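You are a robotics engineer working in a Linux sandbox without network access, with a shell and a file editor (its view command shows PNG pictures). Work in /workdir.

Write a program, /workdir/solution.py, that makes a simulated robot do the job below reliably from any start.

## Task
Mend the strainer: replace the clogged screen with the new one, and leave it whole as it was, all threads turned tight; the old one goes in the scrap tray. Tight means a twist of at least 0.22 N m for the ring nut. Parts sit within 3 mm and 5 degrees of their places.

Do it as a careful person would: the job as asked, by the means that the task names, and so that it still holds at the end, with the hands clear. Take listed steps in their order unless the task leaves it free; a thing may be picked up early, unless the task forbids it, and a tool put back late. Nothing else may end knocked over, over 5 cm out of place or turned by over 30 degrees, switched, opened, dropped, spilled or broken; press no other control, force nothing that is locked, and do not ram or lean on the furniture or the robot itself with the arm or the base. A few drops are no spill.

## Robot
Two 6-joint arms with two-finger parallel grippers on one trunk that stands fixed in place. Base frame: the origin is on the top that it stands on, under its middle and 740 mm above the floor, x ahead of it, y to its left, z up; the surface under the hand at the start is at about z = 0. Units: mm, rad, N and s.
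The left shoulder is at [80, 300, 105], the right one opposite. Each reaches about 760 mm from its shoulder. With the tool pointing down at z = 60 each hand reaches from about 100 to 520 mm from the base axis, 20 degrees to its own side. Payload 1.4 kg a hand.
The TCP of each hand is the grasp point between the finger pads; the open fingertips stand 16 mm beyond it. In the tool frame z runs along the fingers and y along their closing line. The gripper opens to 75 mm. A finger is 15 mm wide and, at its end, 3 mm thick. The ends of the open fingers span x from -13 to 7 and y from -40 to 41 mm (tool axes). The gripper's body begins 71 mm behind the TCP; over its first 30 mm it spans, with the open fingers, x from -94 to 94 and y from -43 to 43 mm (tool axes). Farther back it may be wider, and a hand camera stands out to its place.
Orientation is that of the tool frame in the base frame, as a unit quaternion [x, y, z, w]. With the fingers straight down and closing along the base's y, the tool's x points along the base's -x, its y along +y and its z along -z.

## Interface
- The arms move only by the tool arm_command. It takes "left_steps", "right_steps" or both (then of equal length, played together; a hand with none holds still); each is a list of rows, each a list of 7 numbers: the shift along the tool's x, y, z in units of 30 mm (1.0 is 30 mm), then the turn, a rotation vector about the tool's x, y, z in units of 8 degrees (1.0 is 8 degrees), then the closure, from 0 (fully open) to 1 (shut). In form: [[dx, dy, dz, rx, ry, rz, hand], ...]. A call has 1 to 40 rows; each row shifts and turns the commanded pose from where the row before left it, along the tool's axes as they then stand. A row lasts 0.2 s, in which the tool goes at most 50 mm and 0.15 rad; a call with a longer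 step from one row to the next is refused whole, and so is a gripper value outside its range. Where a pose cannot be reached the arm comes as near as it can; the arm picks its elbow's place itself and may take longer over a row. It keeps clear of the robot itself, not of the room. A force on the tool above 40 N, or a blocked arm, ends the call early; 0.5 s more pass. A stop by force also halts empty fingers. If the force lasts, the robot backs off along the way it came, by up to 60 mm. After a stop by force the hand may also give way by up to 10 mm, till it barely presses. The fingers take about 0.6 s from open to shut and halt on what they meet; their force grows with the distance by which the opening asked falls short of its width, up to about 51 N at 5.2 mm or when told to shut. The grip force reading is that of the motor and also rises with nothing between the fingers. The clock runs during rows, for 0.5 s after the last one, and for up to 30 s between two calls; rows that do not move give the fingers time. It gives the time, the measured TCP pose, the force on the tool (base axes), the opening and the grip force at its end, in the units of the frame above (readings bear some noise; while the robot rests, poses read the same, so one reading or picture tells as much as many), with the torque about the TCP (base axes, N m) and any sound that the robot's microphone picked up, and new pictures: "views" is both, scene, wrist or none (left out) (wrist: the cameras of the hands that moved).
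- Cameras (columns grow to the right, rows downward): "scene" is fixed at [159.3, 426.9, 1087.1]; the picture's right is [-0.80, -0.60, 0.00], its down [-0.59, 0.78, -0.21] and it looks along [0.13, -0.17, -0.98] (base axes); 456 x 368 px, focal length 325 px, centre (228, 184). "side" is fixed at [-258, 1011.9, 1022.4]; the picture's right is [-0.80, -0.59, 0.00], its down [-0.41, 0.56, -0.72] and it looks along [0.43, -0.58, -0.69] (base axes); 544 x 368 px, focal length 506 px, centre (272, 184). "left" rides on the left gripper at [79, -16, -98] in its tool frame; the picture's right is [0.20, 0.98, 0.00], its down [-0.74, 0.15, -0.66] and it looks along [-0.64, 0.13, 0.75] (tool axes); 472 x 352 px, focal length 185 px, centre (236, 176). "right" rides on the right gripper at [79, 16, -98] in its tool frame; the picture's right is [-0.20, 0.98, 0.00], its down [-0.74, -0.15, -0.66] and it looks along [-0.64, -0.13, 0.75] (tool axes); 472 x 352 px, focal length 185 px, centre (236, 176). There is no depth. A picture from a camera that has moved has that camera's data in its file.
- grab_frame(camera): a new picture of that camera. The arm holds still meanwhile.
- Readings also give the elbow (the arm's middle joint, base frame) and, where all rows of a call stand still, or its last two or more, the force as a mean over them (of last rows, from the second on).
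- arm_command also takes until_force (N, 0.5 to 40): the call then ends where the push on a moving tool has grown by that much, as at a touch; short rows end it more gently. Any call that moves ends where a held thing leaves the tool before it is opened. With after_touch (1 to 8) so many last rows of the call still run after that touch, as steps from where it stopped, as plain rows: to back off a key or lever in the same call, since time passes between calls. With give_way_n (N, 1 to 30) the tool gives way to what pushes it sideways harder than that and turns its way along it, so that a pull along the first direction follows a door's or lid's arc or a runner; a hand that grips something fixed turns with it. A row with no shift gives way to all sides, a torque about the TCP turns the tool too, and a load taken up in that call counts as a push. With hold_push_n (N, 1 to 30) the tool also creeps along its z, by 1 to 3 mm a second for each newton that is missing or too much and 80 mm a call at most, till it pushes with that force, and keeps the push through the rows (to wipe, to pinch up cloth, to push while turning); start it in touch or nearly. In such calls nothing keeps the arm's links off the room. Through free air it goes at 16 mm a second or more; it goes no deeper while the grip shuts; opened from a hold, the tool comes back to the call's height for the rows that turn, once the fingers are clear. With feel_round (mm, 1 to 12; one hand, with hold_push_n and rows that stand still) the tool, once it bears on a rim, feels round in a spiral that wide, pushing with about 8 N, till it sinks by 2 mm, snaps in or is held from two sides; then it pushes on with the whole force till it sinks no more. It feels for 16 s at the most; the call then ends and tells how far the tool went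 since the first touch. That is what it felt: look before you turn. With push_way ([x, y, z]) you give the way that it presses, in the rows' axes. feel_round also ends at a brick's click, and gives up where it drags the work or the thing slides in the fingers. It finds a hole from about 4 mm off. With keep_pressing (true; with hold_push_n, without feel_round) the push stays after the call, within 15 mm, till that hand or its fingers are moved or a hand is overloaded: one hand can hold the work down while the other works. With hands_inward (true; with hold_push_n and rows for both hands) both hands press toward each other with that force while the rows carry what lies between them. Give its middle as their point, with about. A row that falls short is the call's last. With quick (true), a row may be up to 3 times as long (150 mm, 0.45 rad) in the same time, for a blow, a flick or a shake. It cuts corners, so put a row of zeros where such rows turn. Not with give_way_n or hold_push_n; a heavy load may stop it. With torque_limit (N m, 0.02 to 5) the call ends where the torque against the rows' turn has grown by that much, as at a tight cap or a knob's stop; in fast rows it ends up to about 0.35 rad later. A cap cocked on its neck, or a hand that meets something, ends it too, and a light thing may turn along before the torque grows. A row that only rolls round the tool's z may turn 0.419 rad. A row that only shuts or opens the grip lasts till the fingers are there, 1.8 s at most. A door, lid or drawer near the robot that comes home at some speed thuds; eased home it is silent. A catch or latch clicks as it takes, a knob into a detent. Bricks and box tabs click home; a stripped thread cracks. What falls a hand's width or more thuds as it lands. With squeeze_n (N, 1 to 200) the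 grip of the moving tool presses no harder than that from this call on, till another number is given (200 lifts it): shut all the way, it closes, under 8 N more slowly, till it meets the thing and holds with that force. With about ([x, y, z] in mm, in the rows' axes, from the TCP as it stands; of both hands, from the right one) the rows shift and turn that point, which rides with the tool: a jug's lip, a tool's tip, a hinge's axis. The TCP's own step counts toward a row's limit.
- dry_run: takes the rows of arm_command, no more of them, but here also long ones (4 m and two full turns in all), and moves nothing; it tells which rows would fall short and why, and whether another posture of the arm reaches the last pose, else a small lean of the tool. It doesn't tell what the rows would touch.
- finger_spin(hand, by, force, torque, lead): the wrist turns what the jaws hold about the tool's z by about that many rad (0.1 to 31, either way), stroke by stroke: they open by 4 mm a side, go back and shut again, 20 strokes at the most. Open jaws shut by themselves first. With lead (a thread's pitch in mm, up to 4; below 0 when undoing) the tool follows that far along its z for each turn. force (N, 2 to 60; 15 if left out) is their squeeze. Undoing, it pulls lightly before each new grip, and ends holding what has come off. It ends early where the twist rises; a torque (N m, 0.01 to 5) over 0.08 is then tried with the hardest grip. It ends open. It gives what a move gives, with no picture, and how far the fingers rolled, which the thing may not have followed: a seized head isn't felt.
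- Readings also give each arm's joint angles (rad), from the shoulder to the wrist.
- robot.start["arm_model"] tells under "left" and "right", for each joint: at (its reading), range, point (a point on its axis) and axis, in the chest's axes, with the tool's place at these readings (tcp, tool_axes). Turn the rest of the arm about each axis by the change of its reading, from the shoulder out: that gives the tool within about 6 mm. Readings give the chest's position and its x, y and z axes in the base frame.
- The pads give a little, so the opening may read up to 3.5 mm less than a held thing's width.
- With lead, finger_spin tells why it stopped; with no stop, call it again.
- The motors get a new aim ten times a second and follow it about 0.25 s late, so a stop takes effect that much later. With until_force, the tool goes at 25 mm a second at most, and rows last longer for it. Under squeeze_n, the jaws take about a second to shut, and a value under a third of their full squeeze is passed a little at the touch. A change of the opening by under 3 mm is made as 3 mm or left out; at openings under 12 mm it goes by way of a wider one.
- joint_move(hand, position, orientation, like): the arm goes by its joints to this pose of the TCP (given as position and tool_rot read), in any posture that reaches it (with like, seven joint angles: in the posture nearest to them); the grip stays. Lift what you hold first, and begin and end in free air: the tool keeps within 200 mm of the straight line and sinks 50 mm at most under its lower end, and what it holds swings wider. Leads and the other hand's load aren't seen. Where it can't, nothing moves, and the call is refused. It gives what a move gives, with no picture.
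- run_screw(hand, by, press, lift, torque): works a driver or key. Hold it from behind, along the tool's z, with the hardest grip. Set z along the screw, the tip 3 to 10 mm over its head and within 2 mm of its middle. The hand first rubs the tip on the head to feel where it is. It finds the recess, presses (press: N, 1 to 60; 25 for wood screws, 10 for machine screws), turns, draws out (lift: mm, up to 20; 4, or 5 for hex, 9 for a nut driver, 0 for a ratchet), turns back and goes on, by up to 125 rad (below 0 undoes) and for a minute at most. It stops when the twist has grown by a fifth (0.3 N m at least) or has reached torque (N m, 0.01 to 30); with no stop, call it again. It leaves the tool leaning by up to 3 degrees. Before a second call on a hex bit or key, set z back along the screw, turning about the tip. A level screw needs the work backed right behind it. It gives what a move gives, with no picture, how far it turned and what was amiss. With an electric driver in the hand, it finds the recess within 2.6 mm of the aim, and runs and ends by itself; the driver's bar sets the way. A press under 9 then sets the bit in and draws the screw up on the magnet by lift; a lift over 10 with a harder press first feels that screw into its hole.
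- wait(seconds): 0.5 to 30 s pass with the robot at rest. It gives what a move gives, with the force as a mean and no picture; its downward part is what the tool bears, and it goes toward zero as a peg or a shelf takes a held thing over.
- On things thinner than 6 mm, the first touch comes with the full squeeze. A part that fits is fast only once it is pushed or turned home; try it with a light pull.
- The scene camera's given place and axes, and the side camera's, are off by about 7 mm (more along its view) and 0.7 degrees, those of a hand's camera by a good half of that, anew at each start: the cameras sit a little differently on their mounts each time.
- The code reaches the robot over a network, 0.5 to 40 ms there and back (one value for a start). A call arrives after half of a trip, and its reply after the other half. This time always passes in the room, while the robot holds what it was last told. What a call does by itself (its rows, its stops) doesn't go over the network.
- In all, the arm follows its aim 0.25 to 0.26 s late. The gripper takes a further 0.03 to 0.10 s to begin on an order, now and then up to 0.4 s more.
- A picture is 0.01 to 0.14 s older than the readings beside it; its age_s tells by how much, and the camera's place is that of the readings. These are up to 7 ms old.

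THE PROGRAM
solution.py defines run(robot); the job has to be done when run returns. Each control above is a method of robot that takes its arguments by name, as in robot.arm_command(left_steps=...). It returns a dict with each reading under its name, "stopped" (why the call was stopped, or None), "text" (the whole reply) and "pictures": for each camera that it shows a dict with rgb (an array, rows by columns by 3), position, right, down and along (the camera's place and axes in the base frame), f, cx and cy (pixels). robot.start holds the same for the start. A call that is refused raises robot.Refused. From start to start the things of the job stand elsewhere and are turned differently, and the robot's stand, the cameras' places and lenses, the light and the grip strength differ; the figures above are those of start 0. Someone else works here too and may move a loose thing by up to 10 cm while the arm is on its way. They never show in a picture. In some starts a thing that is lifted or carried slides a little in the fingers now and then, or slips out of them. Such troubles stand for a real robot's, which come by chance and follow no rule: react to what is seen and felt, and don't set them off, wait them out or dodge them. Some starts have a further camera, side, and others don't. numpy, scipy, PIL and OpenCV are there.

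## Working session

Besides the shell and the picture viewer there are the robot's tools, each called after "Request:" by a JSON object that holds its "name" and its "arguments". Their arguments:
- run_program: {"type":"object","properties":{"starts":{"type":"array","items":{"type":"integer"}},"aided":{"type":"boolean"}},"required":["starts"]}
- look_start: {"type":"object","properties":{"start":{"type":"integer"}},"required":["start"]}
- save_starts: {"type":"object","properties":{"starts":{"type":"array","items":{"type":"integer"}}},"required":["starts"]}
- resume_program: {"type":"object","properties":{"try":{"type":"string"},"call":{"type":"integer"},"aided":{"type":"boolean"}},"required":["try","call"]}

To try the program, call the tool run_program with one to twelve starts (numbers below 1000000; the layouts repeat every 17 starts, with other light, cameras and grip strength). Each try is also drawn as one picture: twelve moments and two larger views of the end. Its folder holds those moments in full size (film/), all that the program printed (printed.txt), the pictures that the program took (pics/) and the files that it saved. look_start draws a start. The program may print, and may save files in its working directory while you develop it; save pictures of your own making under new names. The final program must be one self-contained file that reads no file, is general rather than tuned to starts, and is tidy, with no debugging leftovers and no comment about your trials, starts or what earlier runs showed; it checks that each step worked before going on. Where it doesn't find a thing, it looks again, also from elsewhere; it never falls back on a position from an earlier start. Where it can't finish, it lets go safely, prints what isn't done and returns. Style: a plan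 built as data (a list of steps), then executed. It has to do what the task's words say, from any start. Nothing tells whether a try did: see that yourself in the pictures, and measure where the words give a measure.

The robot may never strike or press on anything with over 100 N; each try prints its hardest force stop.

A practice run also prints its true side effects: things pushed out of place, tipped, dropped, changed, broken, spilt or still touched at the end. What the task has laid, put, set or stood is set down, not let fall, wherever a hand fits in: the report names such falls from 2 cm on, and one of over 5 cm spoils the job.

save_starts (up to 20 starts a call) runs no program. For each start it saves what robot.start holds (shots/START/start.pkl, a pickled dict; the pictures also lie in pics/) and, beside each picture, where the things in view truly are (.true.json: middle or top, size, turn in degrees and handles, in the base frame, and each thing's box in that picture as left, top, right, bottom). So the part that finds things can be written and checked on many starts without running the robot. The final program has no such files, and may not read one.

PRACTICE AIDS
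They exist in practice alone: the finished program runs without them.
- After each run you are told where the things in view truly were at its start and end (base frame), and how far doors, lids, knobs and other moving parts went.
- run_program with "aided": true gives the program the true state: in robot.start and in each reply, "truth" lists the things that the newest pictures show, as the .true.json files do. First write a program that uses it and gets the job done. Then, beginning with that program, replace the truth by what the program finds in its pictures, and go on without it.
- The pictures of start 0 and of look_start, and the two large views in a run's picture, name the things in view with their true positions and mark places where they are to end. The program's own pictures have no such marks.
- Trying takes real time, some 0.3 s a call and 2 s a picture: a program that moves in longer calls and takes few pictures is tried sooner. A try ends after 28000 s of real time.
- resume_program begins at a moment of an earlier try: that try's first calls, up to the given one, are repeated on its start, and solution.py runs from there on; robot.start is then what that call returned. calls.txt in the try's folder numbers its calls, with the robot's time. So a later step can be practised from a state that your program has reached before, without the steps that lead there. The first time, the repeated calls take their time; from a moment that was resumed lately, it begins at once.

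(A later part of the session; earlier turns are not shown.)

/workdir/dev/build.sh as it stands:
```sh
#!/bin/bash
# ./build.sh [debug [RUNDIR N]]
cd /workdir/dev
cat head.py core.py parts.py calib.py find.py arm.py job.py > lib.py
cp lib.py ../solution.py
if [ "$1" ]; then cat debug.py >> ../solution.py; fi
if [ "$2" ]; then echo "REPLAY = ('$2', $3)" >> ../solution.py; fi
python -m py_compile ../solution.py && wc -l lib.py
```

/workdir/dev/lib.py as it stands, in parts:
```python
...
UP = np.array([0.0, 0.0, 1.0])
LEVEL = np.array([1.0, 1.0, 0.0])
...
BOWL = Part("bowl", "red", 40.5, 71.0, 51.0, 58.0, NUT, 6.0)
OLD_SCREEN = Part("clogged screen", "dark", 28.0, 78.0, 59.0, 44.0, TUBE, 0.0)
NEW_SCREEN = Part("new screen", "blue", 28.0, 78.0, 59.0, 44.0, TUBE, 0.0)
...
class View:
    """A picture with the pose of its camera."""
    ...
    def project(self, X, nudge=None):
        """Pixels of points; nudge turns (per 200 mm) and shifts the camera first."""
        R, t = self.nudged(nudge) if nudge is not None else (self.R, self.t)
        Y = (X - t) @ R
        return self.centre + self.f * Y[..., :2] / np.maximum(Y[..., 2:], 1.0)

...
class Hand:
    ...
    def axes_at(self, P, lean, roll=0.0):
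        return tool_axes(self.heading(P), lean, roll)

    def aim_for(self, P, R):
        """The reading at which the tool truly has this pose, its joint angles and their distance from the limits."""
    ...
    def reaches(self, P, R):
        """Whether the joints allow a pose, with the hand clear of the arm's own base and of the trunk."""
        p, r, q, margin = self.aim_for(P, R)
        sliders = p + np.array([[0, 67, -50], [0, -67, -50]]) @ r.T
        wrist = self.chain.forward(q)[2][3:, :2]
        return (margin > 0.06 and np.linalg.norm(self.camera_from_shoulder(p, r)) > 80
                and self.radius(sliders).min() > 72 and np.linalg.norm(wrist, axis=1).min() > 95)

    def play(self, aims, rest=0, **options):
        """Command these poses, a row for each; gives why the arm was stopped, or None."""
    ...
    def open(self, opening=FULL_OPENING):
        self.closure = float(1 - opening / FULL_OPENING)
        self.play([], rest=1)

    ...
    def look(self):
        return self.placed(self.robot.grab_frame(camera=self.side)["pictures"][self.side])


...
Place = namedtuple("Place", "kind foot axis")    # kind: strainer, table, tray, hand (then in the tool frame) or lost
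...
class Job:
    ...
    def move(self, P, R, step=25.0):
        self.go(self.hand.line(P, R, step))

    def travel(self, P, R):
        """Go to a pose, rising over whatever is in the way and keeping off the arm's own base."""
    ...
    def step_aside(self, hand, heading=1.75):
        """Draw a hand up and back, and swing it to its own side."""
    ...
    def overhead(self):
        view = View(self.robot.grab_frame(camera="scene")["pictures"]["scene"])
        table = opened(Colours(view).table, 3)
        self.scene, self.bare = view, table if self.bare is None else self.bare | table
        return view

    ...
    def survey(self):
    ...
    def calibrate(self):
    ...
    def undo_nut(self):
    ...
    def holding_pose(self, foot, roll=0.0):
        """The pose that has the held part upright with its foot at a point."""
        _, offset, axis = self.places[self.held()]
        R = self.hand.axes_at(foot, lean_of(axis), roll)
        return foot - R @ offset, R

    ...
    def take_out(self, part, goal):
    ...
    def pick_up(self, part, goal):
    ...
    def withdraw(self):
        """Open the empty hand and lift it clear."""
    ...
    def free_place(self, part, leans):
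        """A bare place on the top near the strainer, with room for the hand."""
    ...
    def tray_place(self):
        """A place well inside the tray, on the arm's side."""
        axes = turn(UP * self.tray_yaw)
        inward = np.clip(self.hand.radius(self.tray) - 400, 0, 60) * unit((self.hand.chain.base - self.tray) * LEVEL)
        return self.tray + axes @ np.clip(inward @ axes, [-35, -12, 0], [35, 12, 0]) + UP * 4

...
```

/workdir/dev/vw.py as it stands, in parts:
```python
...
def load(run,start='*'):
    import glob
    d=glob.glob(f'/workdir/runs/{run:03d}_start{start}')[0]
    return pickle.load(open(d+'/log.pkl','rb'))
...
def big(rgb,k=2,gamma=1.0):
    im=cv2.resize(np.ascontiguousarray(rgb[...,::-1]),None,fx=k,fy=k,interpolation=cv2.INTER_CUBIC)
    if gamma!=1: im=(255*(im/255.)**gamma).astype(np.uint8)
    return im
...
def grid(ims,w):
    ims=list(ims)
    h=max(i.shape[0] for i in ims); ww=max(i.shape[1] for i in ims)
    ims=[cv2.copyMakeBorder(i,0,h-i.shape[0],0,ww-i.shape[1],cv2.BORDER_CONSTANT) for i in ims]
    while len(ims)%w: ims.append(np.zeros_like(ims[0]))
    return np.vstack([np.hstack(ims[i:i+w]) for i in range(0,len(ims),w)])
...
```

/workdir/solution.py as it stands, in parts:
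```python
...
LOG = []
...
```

Request:
{"name": "run_program", "arguments": {"starts": [300012,5005,19,20,21,22,23,24,25,26,27,28], "aided": false}}

```text
start 300012: the program ran to its end; ended at 380 s after 234 calls; force stops 0; side effects: none; picture: runs/017_start300012/film.png
truly, at the start (base frame, mm): screen middle [216.0, 383.0, 39.0], turned -86.0 degrees; strainer bowl middle [200.0, 200.0, 93.0], turned -90.0 degrees; ring nut middle [200.0, 200.0, 62.0], turned -90.0 degrees; clogged screen middle [200.0, 200.0, 83.0], turned -90.0 degrees; scrap tray top [200.0, -70.0, 4.0], turned -90.0 degrees; leaflet middle [450.0, 302.0, 133.0], turned -95.0 degrees; scrap tray middle [200.0, -70.0, 20.0], turned -90.0 degrees
truly, at the end (base frame, mm): screen middle [200.0, 201.0, 83.0], turned -149.0 degrees; strainer bowl middle [200.0, 200.0, 93.0], turned -103.0 degrees; ring nut middle [200.0, 200.0, 62.0], turned -67.0 degrees; clogged screen middle [205.0, -65.0, 43.0], turned -119.0 degrees; scrap tray top [200.0, -70.0, 4.0], turned -90.0 degrees
The strainer is mended.

start 5005: the program ran to its end; ended at 391 s after 229 calls; force stops 0; side effects: none; picture: runs/017_start5005/film.png
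truly, at the start (base frame, mm): screen middle [265.0, 469.0, 39.0], turned -157.0 degrees; strainer bowl middle [300.0, 200.0, 93.0], turned -90.0 degrees; ring nut middle [300.0, 200.0, 62.0], turned -90.0 degrees; clogged screen middle [300.0, 200.0, 83.0], turned -90.0 degrees; scrap tray top [300.0, -70.0, 4.0], turned -90.0 degrees; leaflet middle [582.0, 228.0, 133.0], turned -92.0 degrees; scrap tray middle [300.0, -70.0, 20.0], turned -90.0 degrees
truly, at the end (base frame, mm): screen middle [299.0, 200.0, 83.0], turned 144.0 degrees; strainer bowl middle [300.0, 200.0, 93.0], turned -91.0 degrees; ring nut middle [300.0, 200.0, 62.0], turned -84.0 degrees; clogged screen middle [287.0, -28.0, 43.0], turned -125.0 degrees; scrap tray top [300.0, -70.0, 4.0], turned -90.0 degrees
The strainer is mended.

start 19: the program ran to its end; ended at 391 s after 238 calls; force stops 0; side effects: none; picture: runs/017_start19/film.png
truly, at the start (base frame, mm): screen middle [285.0, 219.0, 39.0], turned -17.0 degrees; strainer bowl middle [250.0, 50.0, 93.0], turned -90.0 degrees; ring nut middle [250.0, 50.0, 62.0], turned -90.0 degrees; clogged screen middle [250.0, 50.0, 83.0], turned -90.0 degrees; scrap tray top [250.0, -220.0, 4.0], turned -90.0 degrees; scrap tray middle [250.0, -220.0, 20.0], turned -90.0 degrees; leaflet middle [554.0, 55.0, 133.0], turned -94.0 degrees
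truly, at the end (base frame, mm): screen middle [250.0, 50.0, 83.0], turned -49.0 degrees; strainer bowl middle [250.0, 50.0, 93.0], turned -91.0 degrees; ring nut middle [250.0, 50.0, 62.0], turned -80.0 degrees; clogged screen middle [240.0, -184.0, 43.0], turned -106.0 degrees; scrap tray top [250.0, -220.0, 4.0], turned -90.0 degrees; scrap tray middle [250.0, -220.0, 20.0], turned -90.0 degrees
The strainer is mended.

start 20: the program ran to its end; ended at 388 s after 235 calls; force stops 0; side effects: none; picture: runs/017_start20/film.png
truly, at the start (base frame, mm): screen middle [365.0, 133.0, 39.0], turned 100.0 degrees; strainer bowl middle [300.0, 100.0, 93.0], turned -90.0 degrees; ring nut middle [300.0, 100.0, 62.0], turned -90.0 degrees; clogged screen middle [300.0, 100.0, 83.0], turned -90.0 degrees; scrap tray top [300.0, -170.0, 4.0], turned -90.0 degrees; scrap tray middle [300.0, -170.0, 20.0], turned -90.0 degrees; leaflet middle [551.0, 41.0, 133.0], turned -88.0 degrees
truly, at the end (base frame, mm): screen middle [299.0, 100.0, 83.0], turned 64.0 degrees; strainer bowl middle [300.0, 100.0, 93.0], turned -88.0 degrees; ring nut middle [300.0, 100.0, 62.0], turned -39.0 degrees; clogged screen middle [294.0, -134.0, 43.0], turned -109.0 degrees; scrap tray top [300.0, -170.0, 4.0], turned -90.0 degrees
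The strainer is mended.

start 21: the program ran to its end; ended at 399 s after 237 calls; force stops 0; side effects: none; picture: runs/017_start21/film.png
truly, at the start (base frame, mm): screen middle [246.0, 191.0, 39.0], turned -163.0 degrees; strainer bowl middle [250.0, 50.0, 93.0], turned -90.0 degrees; ring nut middle [250.0, 50.0, 62.0], turned -90.0 degrees; clogged screen middle [250.0, 50.0, 83.0], turned -90.0 degrees; scrap tray top [250.0, -220.0, 4.0], turned -90.0 degrees; scrap tray middle [250.0, -220.0, 20.0], turned -90.0 degrees; leaflet middle [479.0, -21.0, 133.0], turned -99.0 degrees
truly, at the end (base frame, mm): screen middle [250.0, 50.0, 83.0], turned -164.0 degrees; strainer bowl middle [250.0, 50.0, 93.0], turned -90.0 degrees; ring nut middle [250.0, 50.0, 62.0], turned -78.0 degrees; clogged screen middle [239.0, -185.0, 43.0], turned -106.0 degrees; scrap tray top [250.0, -220.0, 4.0], turned -90.0 degrees; scrap tray middle [250.0, -220.0, 20.0], turned -90.0 degrees
The strainer is mended.

start 22: the program ran to its end; ended at 395 s after 242 calls; force stops 0; side effects: none; picture: runs/017_start22/film.png
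truly, at the start (base frame, mm): screen middle [228.0, 156.0, 39.0], turned 127.0 degrees; strainer bowl middle [350.0, 50.0, 93.0], turned -90.0 degrees; ring nut middle [350.0, 50.0, 62.0], turned -90.0 degrees; clogged screen middle [350.0, 50.0, 83.0], turned -90.0 degrees; scrap tray top [350.0, -220.0, 4.0], turned -90.0 degrees; scrap tray middle [350.0, -220.0, 20.0], turned -90.0 degrees; leaflet middle [578.0, 77.0, 133.0], turned -82.0 degrees
truly, at the end (base frame, mm): screen middle [350.0, 50.0, 83.0], turned 125.0 degrees; strainer bowl middle [351.0, 50.0, 93.0], turned -90.0 degrees; ring nut middle [350.0, 50.0, 62.0], turned -85.0 degrees; clogged screen middle [340.0, -186.0, 43.0], turned -109.0 degrees; scrap tray top [350.0, -220.0, 4.0], turned -90.0 degrees
The strainer is mended.

start 23: the program ran to its end; ended at 394 s after 242 calls; force stops 0; side effects: none; picture: runs/017_start23/film.png
truly, at the start (base frame, mm): screen middle [302.0, 438.0, 39.0], turned 49.0 degrees; strainer bowl middle [250.0, 300.0, 93.0], turned -90.0 degrees; ring nut middle [250.0, 300.0, 62.0], turned -90.0 degrees; clogged screen middle [250.0, 300.0, 83.0], turned -90.0 degrees; scrap tray top [250.0, 30.0, 4.0], turned -90.0 degrees; leaflet middle [482.0, 403.0, 133.0], turned -101.0 degrees; scrap tray middle [250.0, 30.0, 20.0], turned -90.0 degrees
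truly, at the end (base frame, mm): screen middle [250.0, 300.0, 83.0], turned 18.0 degrees; strainer bowl middle [250.0, 300.0, 93.0], turned -90.0 degrees; ring nut middle [250.0, 300.0, 62.0], turned -80.0 degrees; clogged screen middle [257.0, 30.0, 43.0], turned -148.0 degrees; scrap tray top [250.0, 30.0, 4.0], turned -90.0 degrees
The strainer is mended.

start 24: the program ran to its end; ended at 392 s after 239 calls; force stops 0; side effects: none; picture: runs/017_start24/film.png
truly, at the start (base frame, mm): screen middle [265.0, 469.0, 39.0], turned -157.0 degrees; strainer bowl middle [300.0, 200.0, 93.0], turned -90.0 degrees; ring nut middle [300.0, 200.0, 62.0], turned -90.0 degrees; clogged screen middle [300.0, 200.0, 83.0], turned -90.0 degrees; scrap tray top [300.0, -70.0, 4.0], turned -90.0 degrees; leaflet middle [582.0, 228.0, 133.0], turned -92.0 degrees; scrap tray middle [300.0, -70.0, 20.0], turned -90.0 degrees
truly, at the end (base frame, mm): screen middle [301.0, 200.0, 83.0], turned 136.0 degrees; strainer bowl middle [300.0, 200.0, 93.0], turned -91.0 degrees; ring nut middle [300.0, 200.0, 62.0], turned -82.0 degrees; clogged screen middle [297.0, -40.0, 43.0], turned -124.0 degrees; scrap tray top [300.0, -70.0, 4.0], turned -90.0 degrees
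The strainer is mended.

start 25: the program ran to its end; ended at 389 s after 242 calls; force stops 0; side effects: none; picture: runs/017_start25/film.png
truly, at the start (base frame, mm): screen middle [375.0, 291.0, 39.0], turned -64.0 degrees; strainer bowl middle [354.0, 71.0, 93.0], turned -135.0 degrees; ring nut middle [354.0, 71.0, 62.0], turned -135.0 degrees; clogged screen middle [354.0, 71.0, 83.0], turned -135.0 degrees; scrap tray top [163.0, -120.0, 4.0], turned -135.0 degrees; scrap tray middle [163.0, -120.0, 20.0], turned -135.0 degrees; leaflet middle [507.0, -135.0, 133.0], turned -148.0 degrees
truly, at the end (base frame, mm): screen middle [354.0, 71.0, 83.0], turned -103.0 degrees; strainer bowl middle [354.0, 71.0, 93.0], turned -137.0 degrees; ring nut middle [354.0, 71.0, 62.0], turned -130.0 degrees; clogged screen middle [166.0, -99.0, 43.0], turned -172.0 degrees; scrap tray top [163.0, -120.0, 4.0], turned -135.0 degrees; scrap tray middle [163.0, -120.0, 20.0], turned -135.0 degrees
The strainer is mended.

start 26: the program ran to its end; ended at 390 s after 235 calls; force stops 0; side effects: none; picture: runs/017_start26/film.png
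truly, at the start (base frame, mm): screen middle [101.0, 146.0, 39.0], turned -59.0 degrees; strainer bowl middle [300.0, 100.0, 93.0], turned -90.0 degrees; ring nut middle [300.0, 100.0, 62.0], turned -90.0 degrees; clogged screen middle [300.0, 100.0, 83.0], turned -90.0 degrees; scrap tray top [300.0, -170.0, 4.0], turned -90.0 degrees; scrap tray middle [300.0, -170.0, 20.0], turned -90.0 degrees; leaflet middle [526.0, 62.0, 133.0], turned -91.0 degrees
truly, at the end (base frame, mm): screen middle [300.0, 100.0, 83.0], turned -71.0 degrees; strainer bowl middle [300.0, 100.0, 93.0], turned -89.0 degrees; ring nut middle [300.0, 100.0, 62.0], turned -72.0 degrees; clogged screen middle [286.0, -136.0, 43.0], turned -112.0 degrees; scrap tray top [300.0, -170.0, 4.0], turned -90.0 degrees
The strainer is mended.

start 27: the program ran to its end; ended at 387 s after 235 calls; force stops 0; side effects: none; picture: runs/017_start27/film.png
truly, at the start (base frame, mm): screen middle [225.0, 97.0, 39.0], turned 178.0 degrees; strainer bowl middle [350.0, 150.0, 93.0], turned -90.0 degrees; ring nut middle [350.0, 150.0, 62.0], turned -90.0 degrees; clogged screen middle [350.0, 150.0, 83.0], turned -90.0 degrees; scrap tray top [350.0, -120.0, 4.0], turned -90.0 degrees; leaflet middle [535.0, 266.0, 133.0], turned -78.0 degrees; scrap tray middle [350.0, -120.0, 20.0], turned -90.0 degrees
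truly, at the end (base frame, mm): screen middle [350.0, 150.0, 83.0], turned -159.0 degrees; strainer bowl middle [351.0, 150.0, 93.0], turned -90.0 degrees; ring nut middle [350.0, 150.0, 62.0], turned -80.0 degrees; clogged screen middle [339.0, -80.0, 43.0], turned -115.0 degrees; scrap tray top [350.0, -120.0, 4.0], turned -90.0 degrees
The strainer is mended.

start 28: the program ran to its end; ended at 415 s after 261 calls; force stops 0; side effects: none; picture: runs/017_start28/film.png
truly, at the start (base frame, mm): screen middle [178.0, 168.0, 39.0], turned 115.0 degrees; strainer bowl middle [350.0, 50.0, 93.0], turned -90.0 degrees; ring nut middle [350.0, 50.0, 62.0], turned -90.0 degrees; clogged screen middle [350.0, 50.0, 83.0], turned -90.0 degrees; scrap tray top [350.0, -220.0, 4.0], turned -90.0 degrees; scrap tray middle [350.0, -220.0, 20.0], turned -90.0 degrees; leaflet middle [568.0, -38.0, 133.0], turned -102.0 degrees
truly, at the end (base frame, mm): screen middle [350.0, 51.0, 83.0], turned 121.0 degrees; strainer bowl middle [350.0, 50.0, 93.0], turned -89.0 degrees; ring nut middle [350.0, 50.0, 62.0], turned -85.0 degrees; clogged screen middle [351.0, -184.0, 43.0], turned -106.0 degrees; scrap tray top [350.0, -220.0, 4.0], turned -90.0 degrees; scrap tray middle [350.0, -220.0, 20.0], turned -90.0 degrees
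put the clogged screen in the scrap tray: the arm fell short
The strainer is mended.
```

```bash
cd /workdir/dev; python ana.py 17; grep -A200 "> tighten_nut" ../runs/017_start20/log.txt | grep -E " n(19|3|2) P|snug|nut_top" | cut -c1-130; grep -B12 -A25 "out of reach" ../runs/017_start28/log.txt | grep -v " look" | cut -c1-250 | head -50; python - <<'E'
import vw
for r in (8,9):
    s,L=vw.load(r,2)
    print(r,[(l[3].get('left_ft_torque',[0,0,0])[2],[o['yaw'] for o in l[3].get('truth',[]) if o['name']=='ring nut']) for l in L[-40:] if 'left_ft_torque' in l[3]][::2])
E
```

```text
017_start19 Fmax 11 (0.45,0) low 1 6 69 45 77 59 top 71.84 79.97 72.00 Tz 0.59 nosight 0  
017_start20 Fmax 12 (0.35,0.40) low 0 7 70 44 79 60 top 71.98 80.04 72.24 Tz 0.63 nosight 0  
017_start21 Fmax 12 (0.45,0)(0.35,-0.40) low 3 2 67 44 76 60 top 72.83 79.83 72.15 Tz 0.59 nosight 0  
017_start22 Fmax 10 (0.55,0) low 1 3 69 44 76 59 top 71.80 79.79 71.82 Tz 0.55 nosight 0  
017_start23 Fmax 15  low 1 8 69 44 76 59 top 72.29 80.25 72.41 Tz 0.78 nosight 0  
017_start24 Fmax 12  low 2 8 70 44 78 59 top 72.20 80.06 72.46 Tz 0.49 nosight 0  
017_start25 Fmax 10  low 1 5 69 44 78 59 top 71.94 79.83 72.38 Tz 0.81 nosight 0  
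017_start26 Fmax 12 (0.35,0.80) low 1 6 66 44 78 60 top 72.51 80.17 72.36 Tz 0.49 nosight 0  
017_start27 Fmax 9  low 0 7 70 44 77 61 top 71.94 80.16 72.07 Tz 0.49 nosight 0  
017_start28 Fmax 9 (0.55,0)(0.65,0)(0.15,0) low 4 1 7 68 43 79 59 top 71.96 79.72 72.34 Tz 0.7 nosight 0 ['the arm fell short'] short
017_start5005 Fmax 12 (0.25,0)(0.25,0) low 3 10 69 45 78 60 top 72.17 79.86 72.22 Tz 0.77 nosight 0   SLIDE new screen [ 0.9 -0.2  3.2  0.3]
017_start300012 Fmax 14 (0.05,0) low 0 7 66 44 76 60 top 72.09 80.09 72.43 Tz 0.64 nosight 0  
 > nut_top
 < nut_top 80.04 
 194 t277 n19 P [292.8  97.3  76.8] lag [-0.7  1.   2.4] F [-1.8, -0.8, 0.5] Tz 0.11 gap 57.1 
 198 t289 n19 P [292.6  97.2  74.4] lag [-0.9  0.9  0.8] F [-0.7, -0.4, -0.5] Tz 0.06 gap 57.1 
 202 t301 n19 P [292.7  97.1  72.9] lag [-0.8  0.8  0.2] F [-2.1, 1.3, -0.8] Tz 0.11 gap 57.1 
 206 t312 n19 P [292.7  97.8  74.1] lag [-0.8  1.5  2.2] F [-1.2, -0.2, 1.1] Tz 0.08 gap 57.1 
 210 t324 n19 P [293.1  97.5  71.7] lag [-0.4  1.2  0.7] F [0.5, -2.4, 1.5] Tz 0.07 gap 57.1 
 214 t336 n19 P [292.9  96.8  72.2] lag [-0.6  0.5  2.1] F [-1.5, -1.8, 2.6] Tz 0.13 gap 57.1 
 218 t348 n19 P [292.8  96.8  70. ] lag [-0.7  0.5  0.8] F [2.7, -4.0, 1.2] Tz 0.12 gap 57.1 
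 222 t360 n19 P [292.8  96.8  70.4] lag [-0.7  0.4  2.1] F [-1.3, -2.1, 0.7] Tz 0.13 gap 57.1 
 226 t372 n19 P [292.5  96.6  69.6] lag [-0.8  0.6  2.1] F [-2.3, 4.2, -0.1] Tz -0.41 gap 56.6 stopped in row 19 (left hand): the 
 > snug 0.11
  227 t373 n3 P [292.8  96.4  69.6] lag [ 0.3 -0.2  0. ] F [-0.6, 0.2, -0.2] Tz 0.12 gap 56.4 
  228 t374 n3 P [292.4  95.8  69.6] lag [-0.1 -0.9  0. ] F [-0.6, -0.7, -0.1] Tz 0.27 gap 56.4 
  229 t375 n3 P [292.1  95.5  69.8] lag [-0.4 -1.2  0.2] F [1.7, -2.8, 2.8] Tz 0.63 gap 56.4 
  230 t376 n2 P [292.1  95.5  69.8] lag [-0.4 -1.2  0.2] F [1.5, -3.3, 2.4] Tz 0.63 gap 56.4 
 < snug True 
 > nut_top
 < nut_top 72.24 
 < take_out None {clogged screen:hand[29.3 -0.  48.9][-30.   -0.  -48.8]}
 > discard clogged screen
  > tray_place
  < tray_place [ 350.4 -190.1    4. ] 
  > travel [ 350.1 -189.6  121. ] R
   91 t174 n13 P [ 351.9 -188.8  118.3] lag [ 1.7  1.  -2.7] F [0.6, -2.6, -0.1] Tz 0.02 gap 26.7 
  > keep_track
  > tray_place
  < tray_place [ 376.3 -207.2    4. ] 
  > travel [ 376.  -206.7  121. ] R
   94 t175 n5 P [ 358.  -194.2  120.2] lag [-18.   12.5  -0.6] F [-0.5, 0.5, -0.4] Tz 0.01 gap 26.7  left hand out of reach, approached as far as the arm can: row 2 (row 2: the arm can't take that pose from this posture; short by 8.0 mm and 0.0 rad)
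   ! Trouble the arm fell short
  ! Trouble the arm fell short
 ! Trouble the arm fell short
> recover
 > park clogged screen
  > free_place clogged screen (0.55)
  < free_place [350.6 243.6   0. ] 
  > travel [350.1 243.7  97. ] R
   95 t180 n21 P [349.  243.9  97.3] lag [-1.   0.1  0.2] F [0.8, -0.1, 0.1] Tz 0.02 gap 26.7 
  > measure_hold view
     part [29.3  0.2 48. ] [-30.4   0.1 -48.6] (56,0.54)
     part [28.1  0.5 51. ] [-28.3  -0.2 -49.8] (36,0.35)
     part [29.2  0.2 48. ] [-30.3   0.1 -48.6] (56,0.54)
     part [29.3  0.2 48. ] [-30.4   0.1 -48.6] (56,0.54)
     part [31.5  0.2 53.1] [-29.5   0.1 -49.1] (13,0.12)
     part [29.2  0.2 48. ] [-30.3   0.1 -48.6] (56,0.54)
     part [31.7  0.2 53.4] [-29.6   0.1 -49.1] (11,0.11)
     part [29.2  0.2 48. ] [-30.3   0.1 -48.6] (56,0.54)
     part [29.3  0.2 48. ] [-30.4   0.1 -48.6] (56,0.54)
  < measure_hold None {clogged screen:hand[29.3  0.2 48. ][-30.4   0.1 -48.6]}
  97 t181 n2 P [350.3 244.1  77.6] lag [0.3 0.5 3.4] F [-0.4, -0.3, 1.4] Tz 0.03 gap 26.7 
  > lower [350.6 243.6   0. ]
   98 t182 n2 P [349.5 244.1  72.8] lag [-0.3  0.9  2.5] F [-0.1, -0.8, 0.8] Tz 0.03 gap 26.7 
   99 t183 n2 P [350.1 243.9  68.8] lag [0.1 0.9 2.6] F [-0.1, -0.5, 0.1] Tz 0.03 gap 26.7 
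8 [(0.0, [-74.0]), (0.1, [-74.0]), (0.04, [163.0]), (0.05, [162.0]), (0.07, [80.0]), (0.06, [74.0]), (0.09, [68.0]), (0.07, [62.0]), (0.09, [57.0]), (0.19, [52.0]), (0.58, [49.0]), (0.63, [48.0]), (0.44, [48.0]), (0.52, [48.0]), (0.54, [48.0]), (0.52, [48.0]), (0.45, [47.0]), (0.52, [47.0]), (0.46, [47.0]), (0.76, [47.0])]
9 [(0.06, [175.0]), (-0.02, [175.0]), (0.02, [52.0]), (0.05, [52.0]), (0.0, [-74.0]), (0.1, [-74.0]), (0.04, [163.0]), (0.05, [162.0]), (0.08, [60.0]), (0.08, [55.0]), (0.23, [51.0]), (0.52, [49.0]), (0.83, [47.0]), (1.15, [45.0]), (1.37, [43.0]), (1.08, [42.0]), (1.16, [42.0]), (1.38, [42.0])]
```

```bash
cd /workdir/dev
mkdir -p ../keep; cp lib.py ../keep/v1.py; cat > x5.py <<'E'

def _run(robot):
    job = Job(robot); rng = np.random.default_rng(int(robot.start["pictures"]["scene"]["rgb"].sum()))
    job.survey(); job.calibrate(); job.undo_nut(); H = job.hand; data = []
    def drop(part, P, R):
        go = job.go
        def dropping(poses):
            k = int(rng.integers(1, len(poses)))
            aims = [H.aim_for(*p)[:2] for p in poses]
            real = robot.arm_command
            class Fake:
                def arm_command(self, left_steps, **o):
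                    return real(left_steps=[r[:6] + [1.0 if i < k else 0.0] for i, r in enumerate(left_steps)], **o)
            H.robot = Fake(); H.play(aims, 3); H.robot = robot; H.closure = 0.0
        job.go = dropping; job.travel(P, R); job.go = go
        job.places[part] = Place("lost", P * LEVEL, UP); job.withdraw(); H.play([], rest=10)
    goal = job.free_place(BOWL, job.LEANS[:3]); job.take_out(BOWL, goal); drop(BOWL, *job.holding_pose(goal + UP * 40))
    goal = job.tray_place(); job.take_out(OLD_SCREEN, goal); drop(OLD_SCREEN, *job.holding_pose(goal + UP * 60))
    try:
        goal = job.centre + UP * 44; job.pick_up(NEW_SCREEN, goal); drop(NEW_SCREEN, *job.holding_pose(goal + UP * 41))
    except Trouble as e: print(e)
    job.step_aside(H); view = job.overhead(); truth = LOG[-1][3]["truth"]
    offset = job.centre - np.array([o for o in robot.start["truth"] if o["name"] == "ring nut"][0]["centre"]) * LEVEL
    data.append(("scene", view.picture, view.R, view.t, truth, offset))
    print([(o["name"][:5], [int(v) for v in o["centre"]], o["tilt"]) for o in truth if o["name"] in ("screen", "strainer bowl", "ring nut", "clogged screen")])
    for o in truth:
        if o["name"] in ("screen", "strainer bowl", "clogged screen") and o["centre"][2] > -5:
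            for roll, z in ((0, 150), (0.8, 120)):
                P = np.array(o["centre"]) * LEVEL + offset + UP * (z + (o["centre"][2] > 60) * 40)
                R = next((H.axes_at(P, l, roll) for l in (0.2, 0.35, 0.5, 0.65) if H.reaches(P, H.axes_at(P, l, roll))), None)
                if R is not None:
                    try: job.travel(P + UP * 30, R); job.move(P, R)
                    except Trouble: pass
                    v = H.look(); data.append((o["name"], v.picture, v.R, v.t, LOG[-1][3]["truth"], offset))
    pickle.dump((data, job.centre, job.yaw, job.tray, job.tray_yaw), open("drops.pkl", "wb"))
E
./build.sh debug; cat x5.py >> ../solution.py
```

```text
1237 lib.py
```

Request:
{"name": "run_program", "arguments": {"starts": [0,2,3,5,6,7,8,9,10,13], "aided": true}}

```text
start 0: the program ran to its end; ended at 217 s after 112 calls; force stops 0; side effects: filter screen old was dropped, not set down; picture: runs/018_start0/film.png
truly, at the start (base frame, mm): screen middle [351.0, 609.0, 39.0], turned 78.0 degrees; strainer bowl middle [300.0, 350.0, 93.0], turned -90.0 degrees; ring nut middle [300.0, 350.0, 62.0], turned -90.0 degrees; clogged screen middle [300.0, 350.0, 83.0], turned -90.0 degrees; scrap tray top [300.0, 80.0, 4.0], turned -90.0 degrees; leaflet middle [524.0, 349.0, 133.0], turned -89.0 degrees; scrap tray middle [300.0, 80.0, 20.0], turned -90.0 degrees
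truly, at the end (base frame, mm): screen middle [394.0, 483.0, 14.0], turned -27.0 degrees; strainer bowl middle [268.0, 529.0, 31.0], turned 11.0 degrees; ring nut middle [271.0, 539.0, 29.0], turned -5.0 degrees; clogged screen middle [120.0, 119.0, 14.0], turned -140.0 degrees; scrap tray top [300.0, 80.0, 4.0], turned -90.0 degrees; scrap tray middle [300.0, 80.0, 20.0], turned -90.0 degrees
[('scree', [394, 483, 14], 90), ('strai', [268, 529, 31], 114), ('ring ', [271, 539, 29], 128), ('clogg', [120, 119, 14], 90)]

start 2: the program ran to its end; ended at 223 s after 115 calls; force stops 0; side effects: none; picture: runs/018_start2/film.png
truly, at the start (base frame, mm): screen middle [285.0, 219.0, 39.0], turned -17.0 degrees; strainer bowl middle [250.0, 50.0, 93.0], turned -90.0 degrees; ring nut middle [250.0, 50.0, 62.0], turned -90.0 degrees; clogged screen middle [250.0, 50.0, 83.0], turned -90.0 degrees; scrap tray top [250.0, -220.0, 4.0], turned -90.0 degrees; scrap tray middle [250.0, -220.0, 20.0], turned -90.0 degrees; leaflet middle [554.0, 55.0, 133.0], turned -94.0 degrees
truly, at the end (base frame, mm): screen middle [274.0, 160.0, 39.0], turned -29.0 degrees; strainer bowl middle [380.0, 85.0, 35.0], turned -84.0 degrees; ring nut middle [380.0, 86.0, 10.0], turned -33.0 degrees; clogged screen middle [185.0, 35.0, 39.0], turned -42.0 degrees; scrap tray top [250.0, -220.0, 4.0], turned -90.0 degrees; scrap tray middle [250.0, -220.0, 20.0], turned -90.0 degrees; leaflet middle [554.0, 55.0, 133.0], turned -94.0 degrees
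[('scree', [274, 160, 39], 0), ('strai', [380, 85, 35], 0), ('ring ', [380, 86, 10], 0), ('clogg', [185, 35, 39], 180)]

start 3: the program ran to its end; ended at 222 s after 115 calls; force stops 0; side effects: none; picture: runs/018_start3/film.png
truly, at the start (base frame, mm): screen middle [365.0, 133.0, 39.0], turned 100.0 degrees; strainer bowl middle [300.0, 100.0, 93.0], turned -90.0 degrees; ring nut middle [300.0, 100.0, 62.0], turned -90.0 degrees; clogged screen middle [300.0, 100.0, 83.0], turned -90.0 degrees; scrap tray top [300.0, -170.0, 4.0], turned -90.0 degrees; scrap tray middle [300.0, -170.0, 20.0], turned -90.0 degrees; leaflet middle [551.0, 41.0, 133.0], turned -88.0 degrees
truly, at the end (base frame, mm): screen middle [211.0, 84.0, 14.0], turned 45.0 degrees; strainer bowl middle [154.0, 35.0, 25.0], turned -65.0 degrees; ring nut middle [180.0, 46.0, 29.0], turned -67.0 degrees; clogged screen middle [203.0, 12.0, 14.0], turned 120.0 degrees; scrap tray top [300.0, -171.0, 4.0], turned -90.0 degrees; scrap tray middle [300.0, -171.0, 20.0], turned -90.0 degrees; leaflet middle [551.0, 41.0, 133.0], turned -88.0 degrees
[('scree', [211, 84, 14], 90), ('strai', [154, 35, 25], 99), ('ring ', [180, 46, 29], 92), ('clogg', [203, 12, 14], 90)]

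start 5: the program ran to its end; ended at 165 s after 78 calls; force stops 0; side effects: filter screen old is still touched; picture: runs/018_start5/film.png
truly, at the start (base frame, mm): screen middle [228.0, 156.0, 39.0], turned 127.0 degrees; strainer bowl middle [350.0, 50.0, 93.0], turned -90.0 degrees; ring nut middle [350.0, 50.0, 62.0], turned -90.0 degrees; clogged screen middle [350.0, 50.0, 83.0], turned -90.0 degrees; scrap tray top [350.0, -220.0, 4.0], turned -90.0 degrees; scrap tray middle [350.0, -220.0, 20.0], turned -90.0 degrees; leaflet middle [578.0, 77.0, 133.0], turned -82.0 degrees
truly, at the end (base frame, mm): screen middle [228.0, 156.0, 39.0], turned 127.0 degrees; strainer bowl middle [230.0, -3.0, 30.0], turned -142.0 degrees; ring nut middle [236.0, -4.0, 29.0], turned 141.0 degrees; clogged screen middle [361.0, 34.0, 77.0], turned -150.0 degrees; scrap tray top [350.0, -220.0, 4.0], turned -90.0 degrees; leaflet middle [578.0, 77.0, 133.0], turned -82.0 degrees; scrap tray middle [350.0, -220.0, 20.0], turned -90.0 degrees
ution.py", line 1332, in _run
    goal = job.tray_place(); job.take_out(OLD_SCREEN, goal); drop(OLD_SCREEN, *job.holding_pose(goal + UP * 60))
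                             ~~~~~~~~~~~~^^^^^^^^^^^^^^^^^^
  File "solution.py", line 1268, in g
    r = f(self, *a, **k)
  File "solution.py", line 1023, in take_out
    self.close_on(part)
    ~~~~~~~~~~~~~^^^^^^
  File "solution.py", line 1268, in g
    r = f(self, *a, **k)
  File "solution.py", line 1011, in close_on
    raise Trouble(f"the fingers didn't close on the {part.name}")
<run_path>.Trouble: the fingers didn't close on the clogged screen

start 6: the program ran to its end; ended at 160 s after 77 calls; force stops 0; side effects: filter bowl is still touched; picture: runs/018_start6/film.png
truly, at the start (base frame, mm): screen middle [302.0, 438.0, 39.0], turned 49.0 degrees; strainer bowl middle [250.0, 300.0, 93.0], turned -90.0 degrees; ring nut middle [250.0, 300.0, 62.0], turned -90.0 degrees; clogged screen middle [250.0, 300.0, 83.0], turned -90.0 degrees; scrap tray top [250.0, 30.0, 4.0], turned -90.0 degrees; leaflet middle [482.0, 403.0, 133.0], turned -101.0 degrees; scrap tray middle [250.0, 30.0, 20.0], turned -90.0 degrees
truly, at the end (base frame, mm): screen middle [302.0, 438.0, 39.0], turned 49.0 degrees; strainer bowl middle [250.0, 300.0, 93.0], turned -90.0 degrees; ring nut middle [250.0, 300.0, 70.0], turned -44.0 degrees; clogged screen middle [250.0, 300.0, 83.0], turned -90.0 degrees; scrap tray top [250.0, 30.0, 4.0], turned -90.0 degrees; leaflet middle [482.0, 403.0, 133.0], turned -101.0 degrees; scrap tray middle [250.0, 30.0, 20.0], turned -90.0 degrees
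ution.py", line 1332, in _run
    goal = job.tray_place(); job.take_out(OLD_SCREEN, goal); drop(OLD_SCREEN, *job.holding_pose(goal + UP * 60))
                             ~~~~~~~~~~~~^^^^^^^^^^^^^^^^^^
  File "solution.py", line 1268, in g
    r = f(self, *a, **k)
  File "solution.py", line 1023, in take_out
    self.close_on(part)
    ~~~~~~~~~~~~~^^^^^^
  File "solution.py", line 1268, in g
    r = f(self, *a, **k)
  File "solution.py", line 1011, in close_on
    raise Trouble(f"the fingers didn't close on the {part.name}")
<run_path>.Trouble: the fingers didn't close on the clogged screen

start 7: the program ran to its end; ended at 229 s after 118 calls; force stops 0; side effects: none; picture: runs/018_start7/film.png
truly, at the start (base frame, mm): screen middle [265.0, 469.0, 39.0], turned -157.0 degrees; strainer bowl middle [300.0, 200.0, 93.0], turned -90.0 degrees; ring nut middle [300.0, 200.0, 62.0], turned -90.0 degrees; clogged screen middle [300.0, 200.0, 83.0], turned -90.0 degrees; scrap tray top [300.0, -70.0, 4.0], turned -90.0 degrees; leaflet middle [582.0, 228.0, 133.0], turned -92.0 degrees; scrap tray middle [300.0, -70.0, 20.0], turned -90.0 degrees
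truly, at the end (base frame, mm): screen middle [443.0, 188.0, 14.0], turned 99.0 degrees; strainer bowl middle [146.0, 145.0, 25.0], turned -73.0 degrees; ring nut middle [168.0, 148.0, 29.0], turned -82.0 degrees; clogged screen middle [194.0, 91.0, 14.0], turned 178.0 degrees; scrap tray top [300.0, -70.0, 4.0], turned -90.0 degrees; scrap tray middle [300.0, -70.0, 20.0], turned -90.0 degrees; leaflet middle [582.0, 228.0, 133.0], turned -92.0 degrees
[('scree', [443, 188, 14], 90), ('strai', [146, 145, 25], 101), ('ring ', [168, 148, 29], 93), ('clogg', [194, 91, 14], 90)]

start 8: the program ran to its end; ended at 227 s after 116 calls; force stops 0; side effects: none; picture: runs/018_start8/film.png
truly, at the start (base frame, mm): screen middle [375.0, 291.0, 39.0], turned -64.0 degrees; strainer bowl middle [354.0, 71.0, 93.0], turned -135.0 degrees; ring nut middle [354.0, 71.0, 62.0], turned -135.0 degrees; clogged screen middle [354.0, 71.0, 83.0], turned -135.0 degrees; scrap tray top [163.0, -120.0, 4.0], turned -135.0 degrees; scrap tray middle [163.0, -120.0, 20.0], turned -135.0 degrees; leaflet middle [507.0, -135.0, 133.0], turned -148.0 degrees
truly, at the end (base frame, mm): screen middle [360.0, 117.0, 49.0], turned -93.0 degrees; strainer bowl middle [299.0, 157.0, 35.0], turned -121.0 degrees; ring nut middle [299.0, 157.0, 10.0], turned -81.0 degrees; clogged screen middle [167.0, -116.0, 18.0], turned 136.0 degrees; scrap tray top [163.0, -120.0, 4.0], turned -135.0 degrees; scrap tray middle [163.0, -120.0, 20.0], turned -135.0 degrees; leaflet middle [507.0, -135.0, 133.0], turned -148.0 degrees
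[('scree', [360, 117, 49], 0), ('strai', [299, 157, 35], 0), ('ring ', [299, 157, 10], 0), ('clogg', [167, -116, 18], 90)]

start 9: the program ran to its end; ended at 223 s after 112 calls; force stops 0; side effects: filter screen old was dropped, not set down; picture: runs/018_start9/film.png
truly, at the start (base frame, mm): screen middle [101.0, 146.0, 39.0], turned -59.0 degrees; strainer bowl middle [300.0, 100.0, 93.0], turned -90.0 degrees; ring nut middle [300.0, 100.0, 62.0], turned -90.0 degrees; clogged screen middle [300.0, 100.0, 83.0], turned -90.0 degrees; scrap tray top [300.0, -170.0, 4.0], turned -90.0 degrees; scrap tray middle [300.0, -170.0, 20.0], turned -90.0 degrees; leaflet middle [526.0, 62.0, 133.0], turned -91.0 degrees
truly, at the end (base frame, mm): screen middle [211.0, 119.0, 39.0], turned -65.0 degrees; strainer bowl middle [392.0, 329.0, 25.0], turned 83.0 degrees; ring nut middle [366.0, 327.0, 28.0], turned 103.0 degrees; clogged screen middle [289.0, -9.0, 32.0], turned -58.0 degrees; scrap tray top [300.0, -170.0, 4.0], turned -90.0 degrees; scrap tray middle [300.0, -170.0, 20.0], turned -90.0 degrees; leaflet middle [526.0, 62.0, 133.0], turned -91.0 degrees
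[('scree', [211, 119, 39], 0), ('strai', [392, 329, 25], 87), ('ring ', [366, 327, 28], 90), ('clogg', [289, -9, 32], 57)]

start 10: the program ran to its end; ended at 219 s after 114 calls; force stops 0; side effects: filter screen old was dropped, not set down; picture: runs/018_start10/film.png
truly, at the start (base frame, mm): screen middle [225.0, 97.0, 39.0], turned 178.0 degrees; strainer bowl middle [350.0, 150.0, 93.0], turned -90.0 degrees; ring nut middle [350.0, 150.0, 62.0], turned -90.0 degrees; clogged screen middle [350.0, 150.0, 83.0], turned -90.0 degrees; scrap tray top [350.0, -120.0, 4.0], turned -90.0 degrees; leaflet middle [535.0, 266.0, 133.0], turned -78.0 degrees; scrap tray middle [350.0, -120.0, 20.0], turned -90.0 degrees
truly, at the end (base frame, mm): screen middle [284.0, 186.0, 14.0], turned 176.0 degrees; strainer bowl middle [309.0, 307.0, 28.0], turned 72.0 degrees; ring nut middle [308.0, 309.0, 30.0], turned 58.0 degrees; clogged screen middle [762.0, -484.0, 14.0], turned -51.0 degrees; scrap tray top [350.0, -120.0, 4.0], turned -90.0 degrees; leaflet middle [535.0, 266.0, 133.0], turned -78.0 degrees; scrap tray middle [350.0, -120.0, 20.0], turned -90.0 degrees
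[('scree', [284, 186, 14], 90), ('strai', [309, 307, 28], 107), ('ring ', [308, 309, 30], 119), ('clogg', [762, -484, 14], 90)]

start 13: the program ran to its end; ended at 206 s after 102 calls; force stops 0; side effects: none; picture: runs/018_start13/film.png
truly, at the start (base frame, mm): screen middle [216.0, 383.0, 39.0], turned -86.0 degrees; strainer bowl middle [200.0, 200.0, 93.0], turned -90.0 degrees; ring nut middle [200.0, 200.0, 62.0], turned -90.0 degrees; clogged screen middle [200.0, 200.0, 83.0], turned -90.0 degrees; scrap tray top [200.0, -70.0, 4.0], turned -90.0 degrees; leaflet middle [450.0, 302.0, 133.0], turned -95.0 degrees; scrap tray middle [200.0, -70.0, 20.0], turned -90.0 degrees
truly, at the end (base frame, mm): screen middle [123.0, 290.0, 14.0], turned -6.0 degrees; strainer bowl middle [272.0, 204.0, 29.0], turned 135.0 degrees; ring nut middle [276.0, 202.0, 29.0], turned 92.0 degrees; clogged screen middle [58.0, 48.0, 14.0], turned 34.0 degrees; scrap tray top [200.0, -70.0, 4.0], turned -90.0 degrees; leaflet middle [450.0, 302.0, 133.0], turned -95.0 degrees; scrap tray middle [200.0, -70.0, 20.0], turned -90.0 degrees
[('scree', [123, 290, 14], 90), ('strai', [272, 204, 29], 108), ('ring ', [276, 202, 29], 122), ('clogg', [58, 48, 14], 90)]
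```

```bash
cd /workdir/dev; cat > x6.py <<'E'
import vw,cv2,glob,pickle,numpy as np
from lib import *
ims=[];ims2=[]
for f in sorted(glob.glob('../runs/018_start*/drops.pkl')):
    data,*_=pickle.load(open(f,'rb'))
    for name,pic,R,t,truth,off in data[1:]:
        v=View(pic,R,t); o=[o for o in truth if o['name']==name]
        if not o: continue
        u=v.project(np.array(o[0]['centre'])+off).astype(int)
        crop=cv2.getRectSubPix(pic['rgb'],(150,130),tuple(map(float,u)))
        (ims if name=='strainer bowl' else ims2 if name=='clogged screen' else []).append(vw.big(crop,1.6))
cv2.imwrite('../view/a.png',vw.grid(ims+ims2[:12],7))
E
python x6.py
```

```text
(no output)
```

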